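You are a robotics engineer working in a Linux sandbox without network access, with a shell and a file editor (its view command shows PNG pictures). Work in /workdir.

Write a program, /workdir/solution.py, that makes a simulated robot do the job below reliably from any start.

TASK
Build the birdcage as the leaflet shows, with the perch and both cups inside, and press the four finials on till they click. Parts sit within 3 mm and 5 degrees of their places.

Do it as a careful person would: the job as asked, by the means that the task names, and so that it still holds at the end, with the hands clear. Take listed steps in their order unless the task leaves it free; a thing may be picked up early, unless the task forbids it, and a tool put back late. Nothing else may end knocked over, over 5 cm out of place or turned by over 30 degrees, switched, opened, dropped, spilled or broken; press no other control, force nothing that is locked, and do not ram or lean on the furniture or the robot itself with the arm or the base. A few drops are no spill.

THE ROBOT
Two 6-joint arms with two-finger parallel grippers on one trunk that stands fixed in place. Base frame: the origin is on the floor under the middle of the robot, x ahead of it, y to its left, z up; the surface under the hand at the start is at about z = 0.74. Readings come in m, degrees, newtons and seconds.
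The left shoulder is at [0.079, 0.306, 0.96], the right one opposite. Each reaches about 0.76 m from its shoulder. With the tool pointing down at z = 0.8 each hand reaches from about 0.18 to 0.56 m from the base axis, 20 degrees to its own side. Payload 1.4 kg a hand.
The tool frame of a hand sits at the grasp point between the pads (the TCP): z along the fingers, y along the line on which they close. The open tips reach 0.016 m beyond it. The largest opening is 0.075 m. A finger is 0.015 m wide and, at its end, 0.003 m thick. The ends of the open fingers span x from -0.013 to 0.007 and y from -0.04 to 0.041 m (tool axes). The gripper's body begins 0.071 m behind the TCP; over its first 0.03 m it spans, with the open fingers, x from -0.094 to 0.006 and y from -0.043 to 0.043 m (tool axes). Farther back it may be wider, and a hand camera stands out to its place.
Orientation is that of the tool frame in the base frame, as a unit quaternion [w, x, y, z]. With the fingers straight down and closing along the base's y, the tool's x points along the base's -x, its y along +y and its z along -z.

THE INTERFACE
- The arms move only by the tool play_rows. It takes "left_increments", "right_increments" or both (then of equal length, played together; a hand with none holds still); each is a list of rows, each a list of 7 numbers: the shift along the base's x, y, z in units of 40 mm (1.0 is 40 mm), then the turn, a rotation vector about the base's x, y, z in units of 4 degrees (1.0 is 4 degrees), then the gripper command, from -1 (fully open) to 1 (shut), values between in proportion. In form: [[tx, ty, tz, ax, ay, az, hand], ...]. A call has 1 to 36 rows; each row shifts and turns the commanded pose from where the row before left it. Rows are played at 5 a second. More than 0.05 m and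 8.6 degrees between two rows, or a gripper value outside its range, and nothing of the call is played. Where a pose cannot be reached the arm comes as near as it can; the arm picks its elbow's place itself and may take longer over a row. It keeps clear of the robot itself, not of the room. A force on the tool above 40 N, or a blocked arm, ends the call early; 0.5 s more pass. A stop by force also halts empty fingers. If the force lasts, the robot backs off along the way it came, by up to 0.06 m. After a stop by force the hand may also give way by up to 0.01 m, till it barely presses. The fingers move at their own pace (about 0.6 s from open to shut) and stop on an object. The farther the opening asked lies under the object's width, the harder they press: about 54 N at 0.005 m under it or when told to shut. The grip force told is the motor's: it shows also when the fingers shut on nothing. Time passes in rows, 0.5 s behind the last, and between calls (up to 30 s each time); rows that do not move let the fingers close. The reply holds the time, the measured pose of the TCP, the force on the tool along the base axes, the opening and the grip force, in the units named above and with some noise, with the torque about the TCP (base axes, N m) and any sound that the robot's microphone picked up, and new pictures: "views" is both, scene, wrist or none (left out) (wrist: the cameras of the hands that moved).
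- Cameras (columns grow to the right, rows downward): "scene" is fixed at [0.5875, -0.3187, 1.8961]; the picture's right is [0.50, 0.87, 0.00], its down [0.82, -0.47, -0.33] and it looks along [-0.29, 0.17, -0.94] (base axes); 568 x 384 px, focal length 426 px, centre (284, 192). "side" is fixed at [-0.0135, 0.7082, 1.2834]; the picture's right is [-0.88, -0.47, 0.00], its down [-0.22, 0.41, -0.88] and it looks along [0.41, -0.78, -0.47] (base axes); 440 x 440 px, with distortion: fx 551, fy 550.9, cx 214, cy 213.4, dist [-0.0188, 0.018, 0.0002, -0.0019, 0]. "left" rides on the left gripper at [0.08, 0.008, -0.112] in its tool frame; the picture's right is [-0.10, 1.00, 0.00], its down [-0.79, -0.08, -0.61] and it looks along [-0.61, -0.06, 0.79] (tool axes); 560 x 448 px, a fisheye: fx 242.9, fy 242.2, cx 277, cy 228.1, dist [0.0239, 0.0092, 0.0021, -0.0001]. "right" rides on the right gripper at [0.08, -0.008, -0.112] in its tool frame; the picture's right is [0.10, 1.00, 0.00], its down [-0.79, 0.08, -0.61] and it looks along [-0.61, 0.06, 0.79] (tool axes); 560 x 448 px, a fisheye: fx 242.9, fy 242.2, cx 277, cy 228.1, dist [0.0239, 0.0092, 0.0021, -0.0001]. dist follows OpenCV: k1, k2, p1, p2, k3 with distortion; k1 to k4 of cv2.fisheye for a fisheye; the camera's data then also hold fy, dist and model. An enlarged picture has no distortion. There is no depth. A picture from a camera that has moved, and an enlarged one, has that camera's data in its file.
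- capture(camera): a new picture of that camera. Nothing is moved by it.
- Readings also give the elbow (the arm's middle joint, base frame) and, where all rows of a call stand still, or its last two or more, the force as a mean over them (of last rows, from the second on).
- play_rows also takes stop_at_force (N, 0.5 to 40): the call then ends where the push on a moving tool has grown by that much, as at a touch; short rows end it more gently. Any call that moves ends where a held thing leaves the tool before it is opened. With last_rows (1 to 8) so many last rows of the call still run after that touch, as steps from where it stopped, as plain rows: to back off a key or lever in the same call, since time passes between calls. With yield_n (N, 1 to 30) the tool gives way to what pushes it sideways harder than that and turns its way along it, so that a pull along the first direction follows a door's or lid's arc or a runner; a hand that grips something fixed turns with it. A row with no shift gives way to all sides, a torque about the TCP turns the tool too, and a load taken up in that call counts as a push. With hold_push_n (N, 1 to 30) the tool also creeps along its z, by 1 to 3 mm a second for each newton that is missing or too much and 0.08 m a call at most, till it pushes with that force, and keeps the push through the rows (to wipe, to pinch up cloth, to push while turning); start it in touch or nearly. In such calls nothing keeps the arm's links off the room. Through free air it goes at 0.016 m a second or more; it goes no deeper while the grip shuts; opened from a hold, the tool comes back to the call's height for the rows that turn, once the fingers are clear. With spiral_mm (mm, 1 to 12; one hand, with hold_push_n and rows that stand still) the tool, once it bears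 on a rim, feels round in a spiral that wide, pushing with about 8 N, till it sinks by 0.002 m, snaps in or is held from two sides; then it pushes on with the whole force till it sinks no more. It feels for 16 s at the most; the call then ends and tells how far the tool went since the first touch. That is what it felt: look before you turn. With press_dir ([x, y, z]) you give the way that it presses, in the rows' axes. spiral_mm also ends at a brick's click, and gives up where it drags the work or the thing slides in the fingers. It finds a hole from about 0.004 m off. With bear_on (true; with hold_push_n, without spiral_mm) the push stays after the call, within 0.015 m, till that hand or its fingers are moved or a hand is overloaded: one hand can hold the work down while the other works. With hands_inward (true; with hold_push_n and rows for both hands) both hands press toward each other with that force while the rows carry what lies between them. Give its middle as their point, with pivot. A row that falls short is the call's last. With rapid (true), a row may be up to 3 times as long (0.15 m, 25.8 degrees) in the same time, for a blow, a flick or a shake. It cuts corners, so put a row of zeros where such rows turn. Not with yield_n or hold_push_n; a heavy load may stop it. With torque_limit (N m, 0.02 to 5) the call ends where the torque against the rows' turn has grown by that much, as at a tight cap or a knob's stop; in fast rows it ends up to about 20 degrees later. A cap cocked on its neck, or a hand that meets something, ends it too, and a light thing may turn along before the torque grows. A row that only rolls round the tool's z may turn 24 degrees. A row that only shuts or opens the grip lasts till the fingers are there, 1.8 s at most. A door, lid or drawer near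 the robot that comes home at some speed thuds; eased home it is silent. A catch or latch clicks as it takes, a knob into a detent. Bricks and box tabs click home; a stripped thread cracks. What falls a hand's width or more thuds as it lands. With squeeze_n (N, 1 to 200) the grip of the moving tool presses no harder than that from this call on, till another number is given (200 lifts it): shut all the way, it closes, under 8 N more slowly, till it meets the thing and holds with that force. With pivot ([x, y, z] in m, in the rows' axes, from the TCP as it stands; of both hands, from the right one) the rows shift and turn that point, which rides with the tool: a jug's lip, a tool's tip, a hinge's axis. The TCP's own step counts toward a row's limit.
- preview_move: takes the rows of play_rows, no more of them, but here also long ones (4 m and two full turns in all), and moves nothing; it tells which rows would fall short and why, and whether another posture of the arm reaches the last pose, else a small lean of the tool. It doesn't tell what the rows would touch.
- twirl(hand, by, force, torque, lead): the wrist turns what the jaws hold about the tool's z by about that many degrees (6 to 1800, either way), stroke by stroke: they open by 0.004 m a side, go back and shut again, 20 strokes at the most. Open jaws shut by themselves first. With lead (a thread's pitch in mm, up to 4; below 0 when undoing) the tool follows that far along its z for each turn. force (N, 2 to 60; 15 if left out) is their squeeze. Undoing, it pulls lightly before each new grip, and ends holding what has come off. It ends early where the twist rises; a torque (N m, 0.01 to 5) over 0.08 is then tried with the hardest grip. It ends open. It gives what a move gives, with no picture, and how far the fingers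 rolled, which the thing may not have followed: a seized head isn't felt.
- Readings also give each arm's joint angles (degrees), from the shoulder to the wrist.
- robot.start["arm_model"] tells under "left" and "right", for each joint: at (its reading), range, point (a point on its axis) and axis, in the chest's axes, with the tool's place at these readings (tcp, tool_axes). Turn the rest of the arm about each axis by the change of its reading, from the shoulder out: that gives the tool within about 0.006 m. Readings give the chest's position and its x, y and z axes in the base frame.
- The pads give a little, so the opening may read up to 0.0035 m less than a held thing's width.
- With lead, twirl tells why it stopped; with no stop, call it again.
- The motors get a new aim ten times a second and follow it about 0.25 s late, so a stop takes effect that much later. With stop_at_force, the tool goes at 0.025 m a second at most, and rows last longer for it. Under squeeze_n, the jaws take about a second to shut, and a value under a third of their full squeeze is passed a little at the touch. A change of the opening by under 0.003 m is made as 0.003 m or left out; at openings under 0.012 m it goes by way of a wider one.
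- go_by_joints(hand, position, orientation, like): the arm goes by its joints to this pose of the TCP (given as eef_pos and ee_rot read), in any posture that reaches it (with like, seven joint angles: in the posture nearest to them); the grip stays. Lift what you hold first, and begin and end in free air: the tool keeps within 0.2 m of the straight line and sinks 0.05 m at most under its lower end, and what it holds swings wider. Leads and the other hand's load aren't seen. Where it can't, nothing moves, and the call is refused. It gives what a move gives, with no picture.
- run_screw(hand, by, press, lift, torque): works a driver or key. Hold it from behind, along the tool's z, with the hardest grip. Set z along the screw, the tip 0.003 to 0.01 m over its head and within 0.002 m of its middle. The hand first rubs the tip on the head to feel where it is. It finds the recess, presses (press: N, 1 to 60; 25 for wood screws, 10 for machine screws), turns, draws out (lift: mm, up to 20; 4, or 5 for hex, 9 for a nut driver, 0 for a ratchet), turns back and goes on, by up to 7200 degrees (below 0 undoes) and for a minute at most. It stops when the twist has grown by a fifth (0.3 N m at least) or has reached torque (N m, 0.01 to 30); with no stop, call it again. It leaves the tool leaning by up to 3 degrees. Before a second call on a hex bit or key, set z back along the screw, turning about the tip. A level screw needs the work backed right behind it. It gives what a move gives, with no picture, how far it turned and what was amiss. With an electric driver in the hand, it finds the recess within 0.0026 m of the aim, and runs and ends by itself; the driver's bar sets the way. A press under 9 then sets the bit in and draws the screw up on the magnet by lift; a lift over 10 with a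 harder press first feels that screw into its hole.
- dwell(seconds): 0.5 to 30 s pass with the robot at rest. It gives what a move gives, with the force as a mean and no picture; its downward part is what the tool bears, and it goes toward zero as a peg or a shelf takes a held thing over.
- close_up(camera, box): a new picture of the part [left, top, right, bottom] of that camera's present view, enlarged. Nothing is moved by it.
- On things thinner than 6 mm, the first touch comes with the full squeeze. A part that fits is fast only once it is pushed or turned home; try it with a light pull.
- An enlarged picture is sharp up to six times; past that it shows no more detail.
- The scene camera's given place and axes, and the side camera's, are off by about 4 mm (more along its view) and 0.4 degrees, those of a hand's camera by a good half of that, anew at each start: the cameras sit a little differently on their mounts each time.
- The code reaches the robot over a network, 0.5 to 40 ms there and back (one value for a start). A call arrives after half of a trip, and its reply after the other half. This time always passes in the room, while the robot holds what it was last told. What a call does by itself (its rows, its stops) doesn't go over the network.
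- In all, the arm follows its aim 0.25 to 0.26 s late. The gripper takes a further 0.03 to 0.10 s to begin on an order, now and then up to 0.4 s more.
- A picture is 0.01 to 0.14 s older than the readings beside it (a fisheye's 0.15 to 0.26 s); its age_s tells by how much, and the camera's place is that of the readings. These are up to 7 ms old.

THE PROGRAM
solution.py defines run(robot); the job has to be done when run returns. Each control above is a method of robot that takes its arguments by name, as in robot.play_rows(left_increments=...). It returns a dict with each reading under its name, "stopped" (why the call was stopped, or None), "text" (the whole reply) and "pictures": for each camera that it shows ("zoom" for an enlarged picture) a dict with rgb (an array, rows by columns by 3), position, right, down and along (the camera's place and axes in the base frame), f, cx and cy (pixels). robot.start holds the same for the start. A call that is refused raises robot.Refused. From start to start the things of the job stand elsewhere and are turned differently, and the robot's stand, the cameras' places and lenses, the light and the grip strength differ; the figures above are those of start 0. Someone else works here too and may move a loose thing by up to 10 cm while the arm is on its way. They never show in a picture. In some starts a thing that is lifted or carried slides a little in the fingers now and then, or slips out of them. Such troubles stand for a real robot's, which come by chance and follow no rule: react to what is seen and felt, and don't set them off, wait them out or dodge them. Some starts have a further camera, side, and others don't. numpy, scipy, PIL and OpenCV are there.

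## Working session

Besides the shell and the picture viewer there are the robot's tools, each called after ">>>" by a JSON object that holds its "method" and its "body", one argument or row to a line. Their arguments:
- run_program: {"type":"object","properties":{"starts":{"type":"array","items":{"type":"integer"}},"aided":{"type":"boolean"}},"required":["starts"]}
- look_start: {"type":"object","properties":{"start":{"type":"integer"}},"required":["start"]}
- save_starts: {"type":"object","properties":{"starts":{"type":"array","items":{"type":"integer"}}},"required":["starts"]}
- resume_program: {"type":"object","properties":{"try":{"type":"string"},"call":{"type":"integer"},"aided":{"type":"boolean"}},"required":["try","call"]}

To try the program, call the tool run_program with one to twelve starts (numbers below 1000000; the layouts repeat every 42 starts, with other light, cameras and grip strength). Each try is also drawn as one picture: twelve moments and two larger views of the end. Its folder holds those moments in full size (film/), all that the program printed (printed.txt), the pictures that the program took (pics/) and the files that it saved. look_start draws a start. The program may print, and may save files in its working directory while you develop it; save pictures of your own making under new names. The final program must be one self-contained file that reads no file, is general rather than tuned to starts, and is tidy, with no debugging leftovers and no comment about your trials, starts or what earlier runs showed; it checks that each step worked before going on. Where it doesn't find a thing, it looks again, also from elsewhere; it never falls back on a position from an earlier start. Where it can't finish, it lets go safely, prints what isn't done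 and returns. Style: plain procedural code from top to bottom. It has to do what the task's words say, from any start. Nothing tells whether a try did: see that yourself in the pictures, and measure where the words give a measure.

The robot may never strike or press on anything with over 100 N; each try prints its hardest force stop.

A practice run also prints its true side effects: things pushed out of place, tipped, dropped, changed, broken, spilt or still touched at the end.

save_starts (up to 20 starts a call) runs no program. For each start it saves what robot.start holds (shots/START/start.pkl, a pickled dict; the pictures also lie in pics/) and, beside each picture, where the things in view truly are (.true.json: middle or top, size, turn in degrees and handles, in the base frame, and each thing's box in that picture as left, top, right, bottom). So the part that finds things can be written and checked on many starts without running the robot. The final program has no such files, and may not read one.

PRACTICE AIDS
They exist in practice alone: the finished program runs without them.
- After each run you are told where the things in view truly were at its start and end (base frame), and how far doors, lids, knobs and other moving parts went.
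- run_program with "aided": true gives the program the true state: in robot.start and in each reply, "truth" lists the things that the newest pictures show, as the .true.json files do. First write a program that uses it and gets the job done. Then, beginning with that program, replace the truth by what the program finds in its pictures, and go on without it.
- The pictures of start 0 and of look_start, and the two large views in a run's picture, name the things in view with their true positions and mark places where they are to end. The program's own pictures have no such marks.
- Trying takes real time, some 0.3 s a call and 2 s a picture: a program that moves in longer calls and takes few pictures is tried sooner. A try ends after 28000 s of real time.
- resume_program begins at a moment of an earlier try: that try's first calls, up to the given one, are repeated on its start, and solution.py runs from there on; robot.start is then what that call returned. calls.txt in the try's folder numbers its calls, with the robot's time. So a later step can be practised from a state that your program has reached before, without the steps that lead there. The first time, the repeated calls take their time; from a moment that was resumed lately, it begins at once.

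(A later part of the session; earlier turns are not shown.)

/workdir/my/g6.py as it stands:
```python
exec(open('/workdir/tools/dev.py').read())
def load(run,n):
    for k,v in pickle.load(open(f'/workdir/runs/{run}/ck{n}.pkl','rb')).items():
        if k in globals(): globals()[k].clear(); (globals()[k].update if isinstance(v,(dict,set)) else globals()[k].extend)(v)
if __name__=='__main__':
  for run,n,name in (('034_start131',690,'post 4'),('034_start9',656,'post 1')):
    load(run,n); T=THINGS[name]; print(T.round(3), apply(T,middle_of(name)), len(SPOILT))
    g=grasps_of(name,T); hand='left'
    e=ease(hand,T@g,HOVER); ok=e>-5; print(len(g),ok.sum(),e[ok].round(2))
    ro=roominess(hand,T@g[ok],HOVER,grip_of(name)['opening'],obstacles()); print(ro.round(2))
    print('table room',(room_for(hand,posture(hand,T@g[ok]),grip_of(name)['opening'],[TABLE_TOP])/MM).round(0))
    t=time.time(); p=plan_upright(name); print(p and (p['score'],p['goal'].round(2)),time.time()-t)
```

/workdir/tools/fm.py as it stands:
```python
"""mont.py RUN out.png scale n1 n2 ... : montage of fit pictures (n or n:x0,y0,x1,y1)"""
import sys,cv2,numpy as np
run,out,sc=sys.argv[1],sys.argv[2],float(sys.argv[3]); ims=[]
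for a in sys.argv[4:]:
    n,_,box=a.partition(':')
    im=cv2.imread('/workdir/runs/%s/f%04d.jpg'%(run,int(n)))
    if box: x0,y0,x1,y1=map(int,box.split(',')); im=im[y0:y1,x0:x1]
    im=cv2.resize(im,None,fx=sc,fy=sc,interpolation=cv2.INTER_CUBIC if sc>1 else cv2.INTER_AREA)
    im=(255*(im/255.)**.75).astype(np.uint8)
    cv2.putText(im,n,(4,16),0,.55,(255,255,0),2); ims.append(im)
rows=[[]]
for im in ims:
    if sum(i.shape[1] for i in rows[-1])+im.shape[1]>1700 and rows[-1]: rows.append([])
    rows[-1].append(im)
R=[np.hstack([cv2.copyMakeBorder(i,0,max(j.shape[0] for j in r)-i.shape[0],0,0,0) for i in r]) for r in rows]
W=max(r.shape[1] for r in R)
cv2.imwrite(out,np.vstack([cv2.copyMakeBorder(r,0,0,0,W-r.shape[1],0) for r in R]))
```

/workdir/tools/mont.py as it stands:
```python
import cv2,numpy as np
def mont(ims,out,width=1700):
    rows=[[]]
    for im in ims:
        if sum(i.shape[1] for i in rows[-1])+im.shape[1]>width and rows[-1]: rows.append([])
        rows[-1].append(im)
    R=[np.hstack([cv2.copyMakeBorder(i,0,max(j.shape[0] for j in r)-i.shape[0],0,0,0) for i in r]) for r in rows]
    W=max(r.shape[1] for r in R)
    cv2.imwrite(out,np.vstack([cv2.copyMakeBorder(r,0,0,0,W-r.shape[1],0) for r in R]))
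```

```bash
cd /workdir && ls && wc -l src/* && diff -rq src src_043
```

```text
exp
final_036.py
my
pics
runs
shots
solution.py
src
src_017
src_019
src_021
src_023
src_024
src_026
src_027
src_028
src_029
src_033
src_035
src_039
src_040
src_041
src_043
start0
tools
    84 src/10_geometry.py
    14 src/15_colours.py
    79 src/20_shapes.py
   199 src/25_parts.py
   128 src/30_arms.py
   250 src/40_vision.py
   210 src/50_motion.py
   116 src/55_looking.py
   197 src/60_survey.py
    99 src/62_fallen.py
    29 src/64_survey.py
   338 src/70_planning.py
   239 src/75_handling.py
   243 src/80_fitting.py
   131 src/90_job.py
  2356 total
```

```bash
cd /workdir && cat tools/build.sh && grep -n "def watch" -A75 src/*.py | cut -c1-170 | head -140
```

```text
#!/bin/bash
# build.sh -> final solution.py ; build.sh dev [exp.py [RUN CALL]] -> with recorder (experiment's run, checkpoint embedded)
cd /workdir
if [ "$1" = dev ]; then cat src/*.py $2 tools/devtail.py > solution.py
  if [ -n "$3" ]; then echo "SAVED_AT = $4; SAVED = '$(base64 -w0 runs/$3/ck$4.pkl)'" >> solution.py; fi
else cat src/*.py | python3 -c "import sys;print(sys.stdin.read().rstrip())" > solution.py; fi
python3 -c "import ast;ast.parse(open('/workdir/solution.py').read())"; wc -l solution.py
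src/80_fitting.py:168:def watch(robot, hand, seat):
src/80_fitting.py-169-    """Have the free hand look at the top of the cage from the side, best face on to a seat; false if it cannot.
src/80_fitting.py-170-
src/80_fitting.py-171-    It may point a little past the cage if that gives it a much better view."""
src/80_fitting.py-172-    eye, (name, held), goal = other(hand), ARMS[hand]['load'], THINGS['floor'] @ seat
src/80_fitting.py-173-    middle, lowered = apply(THINGS['floor'], (0, 0, 0.15)), arm_bodies(hand, posture(hand, goal @ inv(held)))
src/80_fitting.py-174-    aims = (middle + np.r_[goal[:2, 3], middle[2]]) / 2 + 0.07 * np.vstack([np.zeros(3), np.eye(3), -np.eye(3)])
src/80_fitting.py-175-    groups = [viewpoints(eye, aim, (0.17, 0.21, 0.25, 0.3), 0.04, (30, 45, 60, 75)) for aim in aims]
src/80_fitting.py-176-    options = np.vstack(groups)
src/80_fitting.py-177-    clear = np.nonzero(room_for(eye, options, WIDEST, lowered) > 0.04)[0] if len(options) else []
src/80_fitting.py-178-    if not len(clear):
src/80_fitting.py-179-        return False
src/80_fitting.py-180-    options, tools = options[clear], true_tool(eye, options[clear])
src/80_fitting.py-181-    places, fingers = (tools @ ARMS[eye]['mount'])[:, :3, 3], finger_shape(ARMS[eye]['opening'] / MM / 2)
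src/80_fitting.py-182-    mouths = np.array([apply(THINGS['floor'] @ pose, point) for pose, point, _ in entries_of(name, seat)])
src/80_fitting.py-183-    screens = lowered + [PLATFORM] + bodies_of(thing for thing in THINGS if thing not in cage())
src/80_fitting.py-184-    view = unit(places - mouths.mean(0))
src/80_fitting.py-185-    score = np.minimum(leeway(options), 0.4) - 2 * norm(places - middle) - 0.15 * np.abs(options[:, 5])
src/80_fitting.py-186-    score -= [hidden(lens, mouths, screens + [(fingers, T)]).mean() for lens, T in zip(places, tools)]
src/80_fitting.py-187-    score -= np.abs(view[:, 2] - 0.45) + 0.25 * (clear >= len(groups[0]))
src/80_fitting.py-188-    score += (name in PANELS) * np.minimum(np.abs(view @ goal[:3, 1]), 0.75)
src/80_fitting.py-189-    travel(robot, eye, options[np.argmax(score + RNG.normal(size=len(score)) * 0.02)])
src/80_fitting.py-190-    return True
src/80_fitting.py-191-
src/80_fitting.py-192-
src/80_fitting.py-193-def check_seat(robot, eye, name):
src/80_fitting.py-194-    """Look whether a part that was let go is in its seat; if not, it counts as loose again."""
src/80_fitting.py-195-    cams = see_cage(robot, [eye])
src/80_fitting.py-196-    screens = bodies_of(part for part in cage() if part != name)
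src/80_fitting.py-197-    middle = corners_of(bodies_of([name])).mean(0)
src/80_fitting.py-198-    near = fit(cams, bodies_of([name]), freedom(shift(middle), (1, 1, 1.5), (0.7, 0.7, 1)), screens)
src/80_fitting.py-199-    if near['count'] < 25 or near['share'] > 0.5:
src/80_fitting.py-200-        return
src/80_fitting.py-201-    wide = freedom(shift(middle), (2, 2, 4), (7, 7, 3))
src/80_fitting.py-202-    far = max((fit(cams, bodies_of([name]), wide, screens) for _ in range(3)), key=lambda found: found['share'])
src/80_fitting.py-203-    way = np.maximum(apply(far['move'], middle) - middle, [-1, -1, 0])      # it cannot have sunk
src/80_fitting.py-204-    off = norm(way) > 6 * MM or norm(rotation_of(far['move'])) > 5 * DEG
src/80_fitting.py-205-    if off and far['share'] > max(near['share'] + 0.2, 0.5) or near['share'] < 0.25 and (off or far['share'] < 0.35):
src/80_fitting.py-206-        del PLACED[name]
src/80_fitting.py-207-        FALLEN.add(name)
src/80_fitting.py-208-        THINGS[name] = far['move'] @ THINGS[name]
src/80_fitting.py-209-        if far['share'] <= 0.5:
src/80_fitting.py-210-            del THINGS[name]
src/80_fitting.py-211-        raise Trouble(f'the {name} does not sit right')
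src/80_fitting.py-212-
src/80_fitting.py-213-
src/80_fitting.py-214-def fit_load(robot, hand, seat):
src/80_fitting.py-215-    """Bring the load to its seat, which is given on the floor, and fit it there.
src/80_fitting.py-216-
src/80_fitting.py-217-    A hand sees a panel edge on, and the roof hides the cage from it, so for these the other hand watches."""
src/80_fitting.py-218-    arm, name, eyes = ARMS[hand], ARMS[hand]['load'][0], [hand]
src/80_fitting.py-219-    travel(robot, hand, posture(hand, shift(approach_of(name) * Z) @ THINGS['floor'] @ seat @ inv(arm['load'][1])))
src/80_fitting.py-220-    if name in PANELS + ['roof'] and watch(robot, hand, seat):
src/80_fitting.py-221-        eyes = [other(hand)] + [hand] * (name in PANELS)
src/80_fitting.py-222-    if hand not in eyes:
src/80_fitting.py-223-        see_load(hand, [snapshot(robot, hand)])
src/80_fitting.py-224-    see_load(hand, see_cage(robot, eyes), 3.5 * (eyes != [hand]))
src/80_fitting.py-225-    above = shift((0.027 if name in PANELS else 0.007) * Z) @ THINGS['floor']
src/80_fitting.py-226-    entries = max((entries_of(name, seat, sense) for sense in (1, -1)),
src/80_fitting.py-227-                  key=lambda entries: leeway(posture(hand, above @ entries[0][0] @ inv(arm['load'][1]))))
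src/80_fitting.py-228-    if eyes == [hand]:
src/80_fitting.py-229-        touch_rim(robot, hand, *entries[0][:2])
src/80_fitting.py-230-    else:
src/80_fitting.py-231-        line(robot, hand, above @ entries[0][0] @ inv(arm['load'][1]), 0.008)
src/80_fitting.py-232-    arm['heard'] = ''
src/80_fitting.py-233-    for entry in entries:
src/80_fitting.py-234-        feel_in(robot, hand, eyes, *entry)
src/80_fitting.py-235-    if name in FINIALS:
src/80_fitting.py-236-        press_till_click(robot, hand, seat)
src/80_fitting.py-237-    else:
src/80_fitting.py-238-        slide_home(robot, hand, eyes[0], seat)
src/80_fitting.py-239-    let_go(robot, hand, THINGS['floor'] @ seat)
src/80_fitting.py-240-    PLACED[name] = seat
src/80_fitting.py-241-    check_seat(robot, eyes[0], name)
src/80_fitting.py-242-
src/80_fitting.py-243-
```

```bash
cd /workdir && ls -d runs/043* && python3 tools/fm.py 043_start152 my/a.png 0.8 487 490 495 500 505 513 && cat my/w2.py && sed -n 1,167p src/80_fitting.py
```

```text
runs/043_start152
runs/043_start153
runs/043_start157
runs/043_start162
import glob,re,sys
exec(open('/workdir/my/g6.py').read().split("if __name__")[0])
def best(hand,name,goal,held,offs):
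    eye=other(hand)
    middle = apply(THINGS['floor'], (0, 0, 0.15))
    pt=(middle + goal[:3, 3] * [1, 1, 0] + middle * [0, 0, 1]) / 2
    lowered = arm_bodies(hand, posture(hand, goal @ inv(held)))
    seat=inv(THINGS['floor'])@goal
    mouths = np.array([apply(THINGS['floor'] @ pose, point) for pose, point, _ in entries_of(name, seat)])
    screens = lowered + [PLATFORM] + bodies_of(thing for thing in THINGS if thing not in cage())
    o=np.vstack([viewpoints(eye,pt+off,(0.17,0.21,0.25,0.3),0.04,(30,45,60,75)) for off in offs])
    o=o[room_for(eye,o,WIDEST,lowered)>0.04] if len(o) else o
    if not len(o): return 'none'
    tools=true_tool(eye, o); C=tools @ ARMS[eye]['mount']; places=C[:,:3,3]
    view = unit(places - mouths.mean(0))
    score = np.minimum(leeway(o), 0.4) - 2 * norm(places - middle) - 0.15 * np.abs(o[:, 5])
    hid=[hidden(lens, mouths, screens+[(finger_shape(37.45),T)]).mean() for lens,T in zip(places,tools)]
    score -= np.abs(view[:, 2] - 0.45) + hid
    score += (name in PANELS)*np.minimum(np.abs(view @ goal[:3, 1]), 0.75)
    k=score.argmax()
    return f"n{len(o)} s{score[k]:.2f} face{abs(view[k]@goal[:3,1]):.2f} z{view[k,2]:.2f} d{norm(places[k]-mouths).max():.2f} h{hid[k]:.1f} off{np.degrees(np.arccos(unit(mouths-places[k])@C[k,:3,2])).max():.0f}"
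for run in sys.argv[1:]:
    seen=set()
    for f in sorted(glob.glob(f'runs/{run}/ck*.pkl'),key=lambda f:int(re.findall(r'ck(\d+)',f)[0])):
        n=int(re.findall(r'ck(\d+)',f)[0]); load(run,n)
        if not all(p in PLACED for p in POSTS) or 'roof' in PLACED or any(a['load'] for a in ARMS.values()): continue
        key=tuple(PLACED)
        if key in seen: continue
        seen.add(key)
        names=[n for n in PANELS[:3] if n not in PLACED] or [n for n in ['door panel'] if n not in PLACED] or ['roof']
        try: plans=rehearse(names,{})
        except KeyError: continue
        if not plans: continue
        p=plans[0]; t=time.time()
        a=best(p['hand'],p['name'],p['goal'],inv(p['grasp']),[np.zeros(3)])
        b=best(p['hand'],p['name'],p['goal'],inv(p['grasp']),0.07*np.vstack([np.eye(3),-np.eye(3)]))
        print(run[4:],n,p['name'],p['hand'],'|',a,'|',b,round(time.time()-t,1))
# ---------------------------------------------------------------- fitting parts into the cage

SUNK = 4.2 * MM     # a point this far under the rim has entered its mouth


def nearest_post(point):
    return min(POSTS, key=lambda post: norm(PLACED[post][:3, 3] - point))


def entries_of(name, seat, sense=1):
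    """How a part enters its seat: its pose on the floor at each mouth, its point that leads, the parts it meets.

    A part with several mouths to find is held at a slant, in either sense, so that it finds them one by one."""
    depth = grip_of(name)['depth']
    if name in PANELS:
        half = shape_of(name)['blocks'][0, 1, 0]
        corners, slant, inset = np.array([half * X, -half * X]), 0.009 / (2 * half) * Y, 0.8 * MM
    elif name == 'roof':
        corners, slant, inset = np.c_[sorted(CORNERS), np.zeros(4)] * MM, 2 * DEG * X - 2.9 * DEG * Y, 0
    else:
        lead = -depth * Z * (name in ['perch', *POSTS])
        return [(shift(depth * Z) @ seat, lead, [nearest_post(seat[:3, 3]), 'roof'] if name in FINIALS else [])]
    return [(seat @ shift(depth * Z + corner - inset * unit(corner)) @ turn(sense * slant) @ shift(-corner), corner,
             [nearest_post(apply(seat, corner))]) for corner in sense * corners]


def height_over(hand, pose, point=(0, 0, 0)):
    """How far a point of the load is above where it would be at this pose on the floor."""
    return apply(load_pose(hand), point)[2] - apply(THINGS['floor'] @ pose, point)[2]


def see_cage(robot, eyes, point=None):
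    """Find the cage with these hands' cameras, with close-ups of a point on it; gives the pictures."""
    cams = []
    for eye in eyes:
        views = [snapshot(robot, eye)]
        if point is not None:
            around = apply(THINGS['floor'], point) + 0.012 * np.vstack([np.eye(3), -np.eye(3)])
            views.append(enlarged(robot, eye, views[0], around))
        if cams:
            locate(eye, views, cage(), 0, 0.45)
        elif not locate(eye, views, cage(), 1.0, 0.33):
            lose('floor')
        cams += views
    return cams


def move_load(hand, way):
    """Correct where the load is taken to be."""
    arm = ARMS[hand]
    arm['gripped'] = inv(true_tool(hand)) @ shift(way) @ load_pose(hand)
    arm['load'] = (arm['load'][0], arm['gripped'])


def feel_length(robot, hand, pose, point):
    """The load stands on the rim of its mouth: that tells how far it really reaches out of the fingers."""
    arm = ARMS[hand]
    see_cage(robot, [hand])
    if abs(height_over(hand, pose, point)) > 5 * MM:
        arm['load'] = (arm['load'][0], inv(arm['plan']['grasp']))
    if height_over(hand, pose, point) < -6 * MM:
        raise Trouble(f'the {arm["load"][0]} does not touch where it should')
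    move_load(hand, -height_over(hand, pose, point) * Z)


def touch_rim(robot, hand, pose, point):
    """Lower the load a little beside its mouth till it touches."""
    beside = RNG.choice((-6.5, 6.5)) * MM * true_tool(hand)[:3, 1] * [1, 1, 0]
    line(robot, hand, shift(beside + 0.022 * Z) @ THINGS['floor'] @ pose @ inv(ARMS[hand]['load'][1]), 0.008)
    press_down(robot, hand, 0.03 + 7 * give(hand), 7)
    feel_length(robot, hand, pose, point)


def miss(robot, hand, eyes, pose, point, met):
    """Look how far sideways the load's leading point is off its mouth."""
    cams = see_cage(robot, eyes, apply(pose, point))
    mouth, felt = apply(THINGS['floor'] @ pose, point), height_over(hand, pose, point)
    see_load(hand, cams, 2.0 * (eyes != [hand]))
    if eyes == [hand]:      # its own eye tells the direction of the point, and the touch has told its height
        view = cams[0]['T'][:3, 3] - apply(load_pose(hand), point)
        move_load(hand, view / view[2] * (felt - height_over(hand, pose, point)))
    if met:
        screens = bodies_of(name for name in cage() if name not in met) + load_bodies(hand)
        found = fit(cams, bodies_of(met), freedom(THINGS[met[0]], (0.4, 0.4, 0.3), (0.5, 0.5, 1)), screens)
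        mouth = apply(found['move'], mouth) if found['share'] > 0.35 else mouth
    return (apply(load_pose(hand), point) - mouth) * [1, 1, 0]


def peck(robot, hand, pose, point, sideways, up, down):
    """Lift the load, move it sideways, turn it about its point to match the pose, and lower it again."""
    T = commanded(hand) @ ARMS[hand]['load'][1]
    T = shift(sideways) @ about(apply(T, point), rotation_of(THINGS['floor'] @ pose @ inv(T))) @ commanded(hand)
    heights = np.r_[up, np.linspace(up, up - down, int(down / 0.0017) + 2)]
    play(robot, hand, posture(hand, np.array([shift(h * Z) @ T for h in heights])))


def feel_in(robot, hand, eyes, pose, point, met):
    """Try again and again, looking at each miss, till the load's point sinks into its mouth.

    Later tries stray on purpose, along the line on which the eyes are least to be trusted."""
    arm, name, watched, stray = ARMS[hand], ARMS[hand]['load'][0], eyes != [hand], np.zeros(3)
    across = unit(true_tool(hand)[:3, 1] * [1, 1, 0])
    unsure, outward = across if watched else np.cross(across, Z), (THINGS['floor'] @ pose)[:3, :3] @ unit(point)
    for attempt, amount in enumerate((0, 0, 0, 1, -1, 2, -2, 0, 3, -3, 1.5, -1.5, 0.5)):
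        off = miss(robot, hand, eyes, pose, point, met)
        short = name in PANELS and off @ outward < -3 * MM
        if height_over(hand, pose, point) < -SUNK and norm(off) < 7 * MM and not short:
            return
        if height_over(hand, pose, point) < -0.015:
            break
        up = max(0.0025 - height_over(hand, pose, point), 0.003) + max(arm['force'][2], 0) * give(hand)
        borne = attempt or arm['force'][2] > 5
        if borne and watched:       # a push on one corner bends the wrist aside, so measure with it lifted off
            peck(robot, hand, pose, point, np.zeros(3), up + 0.002, 0.002)
            off, borne = miss(robot, hand, eyes, pose, point, met), False
        before, stray = stray, (amount * unsure + RNG.normal(size=3) * [1, 1, 0] * 0.04 * attempt) * MM
        if borne:
            peck(robot, hand, pose, point, stray - before - 0.9 * (off - before), up, 0.007)
        else:
            peck(robot, hand, pose, point, stray - off, 0, np.clip(height_over(hand, pose, point) + 0.002, 0, 0.008))
        press_down(robot, hand, height_over(hand, pose, point) + 0.007, 7)
        if not watched and height_over(hand, pose, point) < -SUNK:
            return
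        if not watched and height_over(hand, pose, point) > 2.5 * MM and arm['force'][2] > 7:
            feel_length(robot, hand, pose, point)
    raise Trouble(f'the {name} does not go in')


def slide_home(robot, hand, eye, seat):
    """Lower a part that has entered till it sits; where it sticks, ease it and line it up anew."""
    arm, name = ARMS[hand], ARMS[hand]['load'][0]
    near_enough = (6 if name in PANELS else 4.5 if name in CUPS else 3) * MM
    for _ in range(4):
        height = height_over(hand, seat)
        if name in PANELS + ['roof']:
            level = shift((height + commanded(hand)[2, 3] - true_tool(hand)[2, 3]) * Z) @ THINGS['floor'] @ seat
            nudge(robot, hand, level @ inv(commanded(hand) @ arm['load'][1]))
        if height > 0.02:
            nudge(robot, hand, shift((0.006 - height) * Z), 0.008, stop_at_force=14)
        press_down(robot, hand, height_over(hand, seat) + 0.004 + 8 * give(hand), 8)
        if name != 'roof' and height_over(hand, seat) < near_enough:
            return
        sideways = -miss(robot, hand, [eye], seat, np.zeros(3), [])
        if height_over(hand, seat) < near_enough:
            return
        unload(robot, hand)
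        peck(robot, hand, seat, np.zeros(3), sideways * min(1, 1.5 * MM / (norm(sideways) + 1e-9)), 0.003, 0.002)
    raise Trouble(f'the {name} does not go home')


def press_till_click(robot, hand, seat):
    """Press a finial straight down on its pin, harder and harder, till its catch is heard."""
    arm, lowest = ARMS[hand], true_tool(hand)[2, 3] - height_over(hand, seat) - 0.002
    press_down(robot, hand, true_tool(hand)[2, 3] - lowest, 4)
    start, height, clicked = commanded(hand), true_tool(hand)[2, 3], False
    for push in range(4, 60, 4):
        if clicked or arm['force'][2] > 33 or true_tool(hand)[2, 3] < lowest - 8 * give(hand):
            break
        clicked = 'snap' in arm['heard']
        sunk = posture(hand, shift((true_tool(hand)[2, 3] - height) * Z) @ start)
        if play(robot, hand, [sunk - push * levers(hand) / STIFFNESS] * 2):
            break
    play(robot, hand, [posture(hand, shift((true_tool(hand)[2, 3] - height) * Z) @ start)] * 2)
    if 'snap' not in arm['heard']:
        raise Trouble(f'the {arm["load"][0]} does not click')
```

View /workdir/my/a.png

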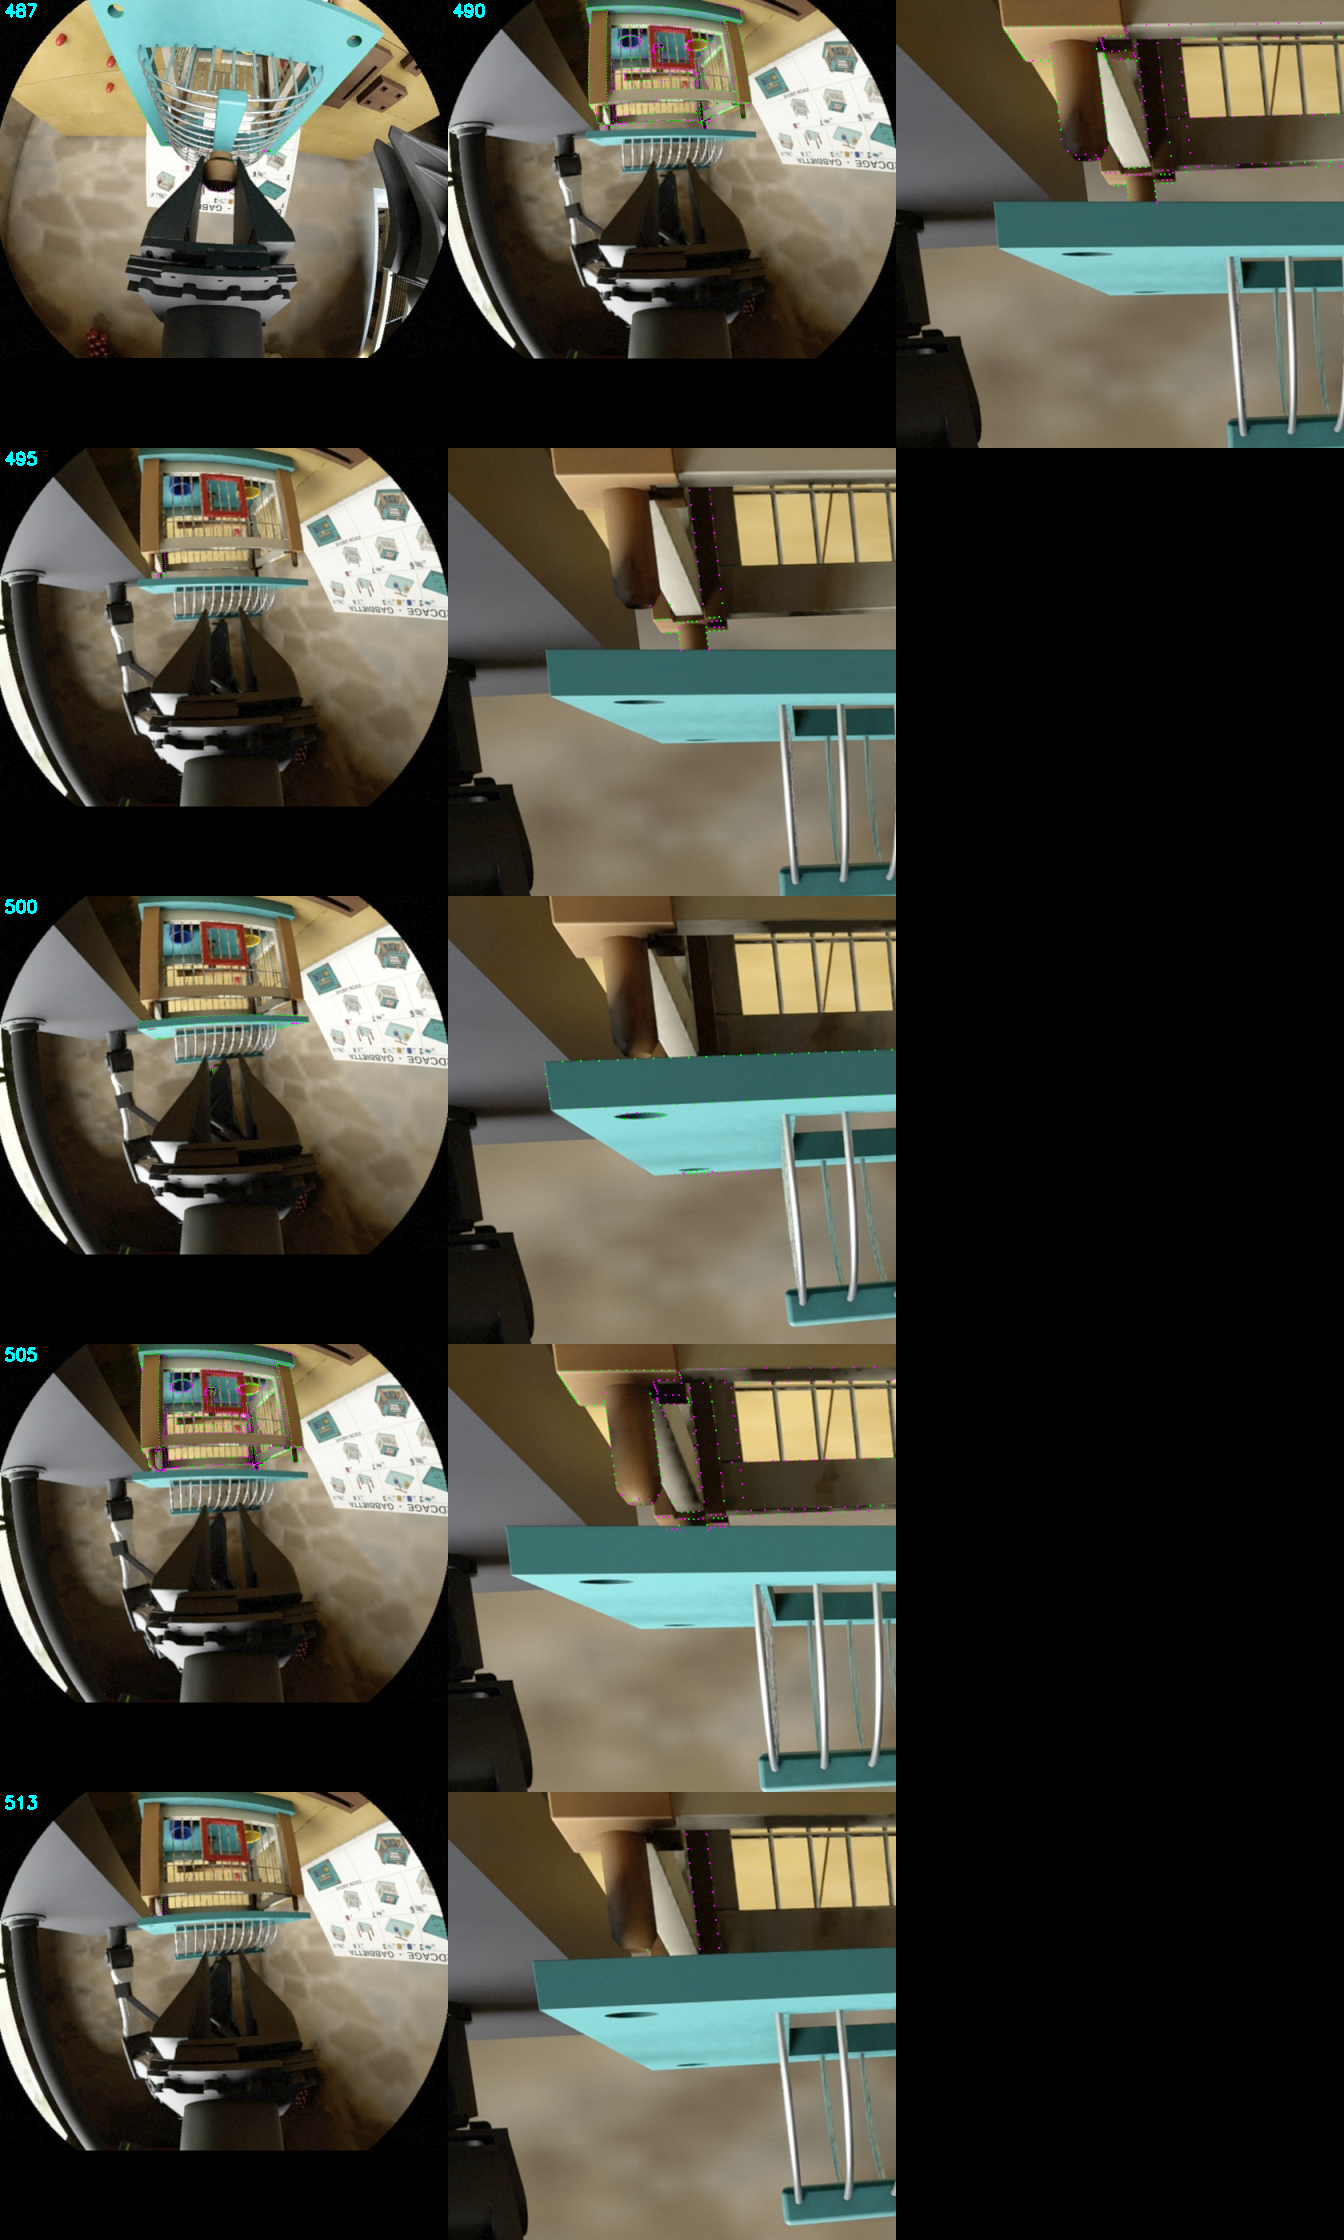

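```bash
cd /workdir && time python3 my/w2.py 043_start152 043_start157 2>&1 | tail -20
```

```text
start152 471 long panel left | n6 s-0.07 face0.96 z0.29 d0.32 h0.0 off30 | n27 s0.21 face0.80 z0.46 d0.40 h0.0 off27 0.6
start152 528 short panel 1 left | n3 s-0.84 face0.31 z0.57 d0.45 h0.5 off33 | n18 s-0.63 face0.34 z0.47 d0.43 h0.5 off40 0.5
start152 584 short panel 2 left | n28 s-0.21 face0.66 z0.49 d0.44 h0.5 off29 | n171 s0.35 face0.72 z0.42 d0.44 h0.0 off20 1.3
start152 653 door panel left | n34 s0.54 face0.88 z0.43 d0.35 h0.0 off24 | n155 s0.51 face0.83 z0.40 d0.39 h0.0 off36 1.2
start152 709 roof right | n6 s-0.50 face0.77 z0.48 d0.45 h0.0 off32 | n27 s-0.62 face0.99 z0.16 d0.36 h0.0 off39 0.3
start157 519 long panel left | n6 s-0.04 face0.91 z0.33 d0.36 h0.0 off30 | n22 s0.16 face0.74 z0.49 d0.41 h0.0 off41 0.4
start157 619 short panel 1 left | n4 s-0.89 face0.30 z0.58 d0.44 h0.5 off33 | n15 s-0.64 face0.43 z0.50 d0.43 h0.5 off28 0.4
start157 677 short panel 2 left | n26 s-0.18 face0.66 z0.50 d0.43 h0.5 off29 | n156 s0.34 face0.74 z0.44 d0.47 h0.0 off29 1.4
start157 733 door panel left | n32 s0.59 face0.81 z0.45 d0.35 h0.0 off28 | n157 s0.51 face0.82 z0.41 d0.38 h0.0 off38 1.0
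start157 791 roof right | n15 s-0.27 face0.80 z0.42 d0.38 h0.0 off32 | n80 s-0.37 face0.81 z0.38 d0.41 h0.0 off41 0.7
real	0m10.836s
user	0m10.859s
sys	0m0.120s
```

```bash
cd /workdir && python3 tools/fm.py 043_start157 my/a.png 0.7 287 289 291 294 298 302 && cat tools/lg.sh
```

```text
#!/bin/bash
# lg.sh RUN [from_call [to_call [f]]] : compact log (f = with fit lines)
grep -v "None \['head pan[^']*'\]$" /workdir/runs/$1/dev.txt | awk -v a=${2:-0} -v b=${3:-99999} -v f=${4:-0} '{c=substr($2,2)+0} c>=a&&c<=b&&!/CHECKPOINT/&&(f!="0"||!/  fit /){$1="";print}' | sed 's/\[ /[/g; s/ \]/]/g; s/\([0-9]\)\. /\1 /g; s/\([0-9]\)\.\]/\1]/g; s/\([ [-]\)0\./\1./g; s/np\.//g' | cut -c2-${W:-150}
```

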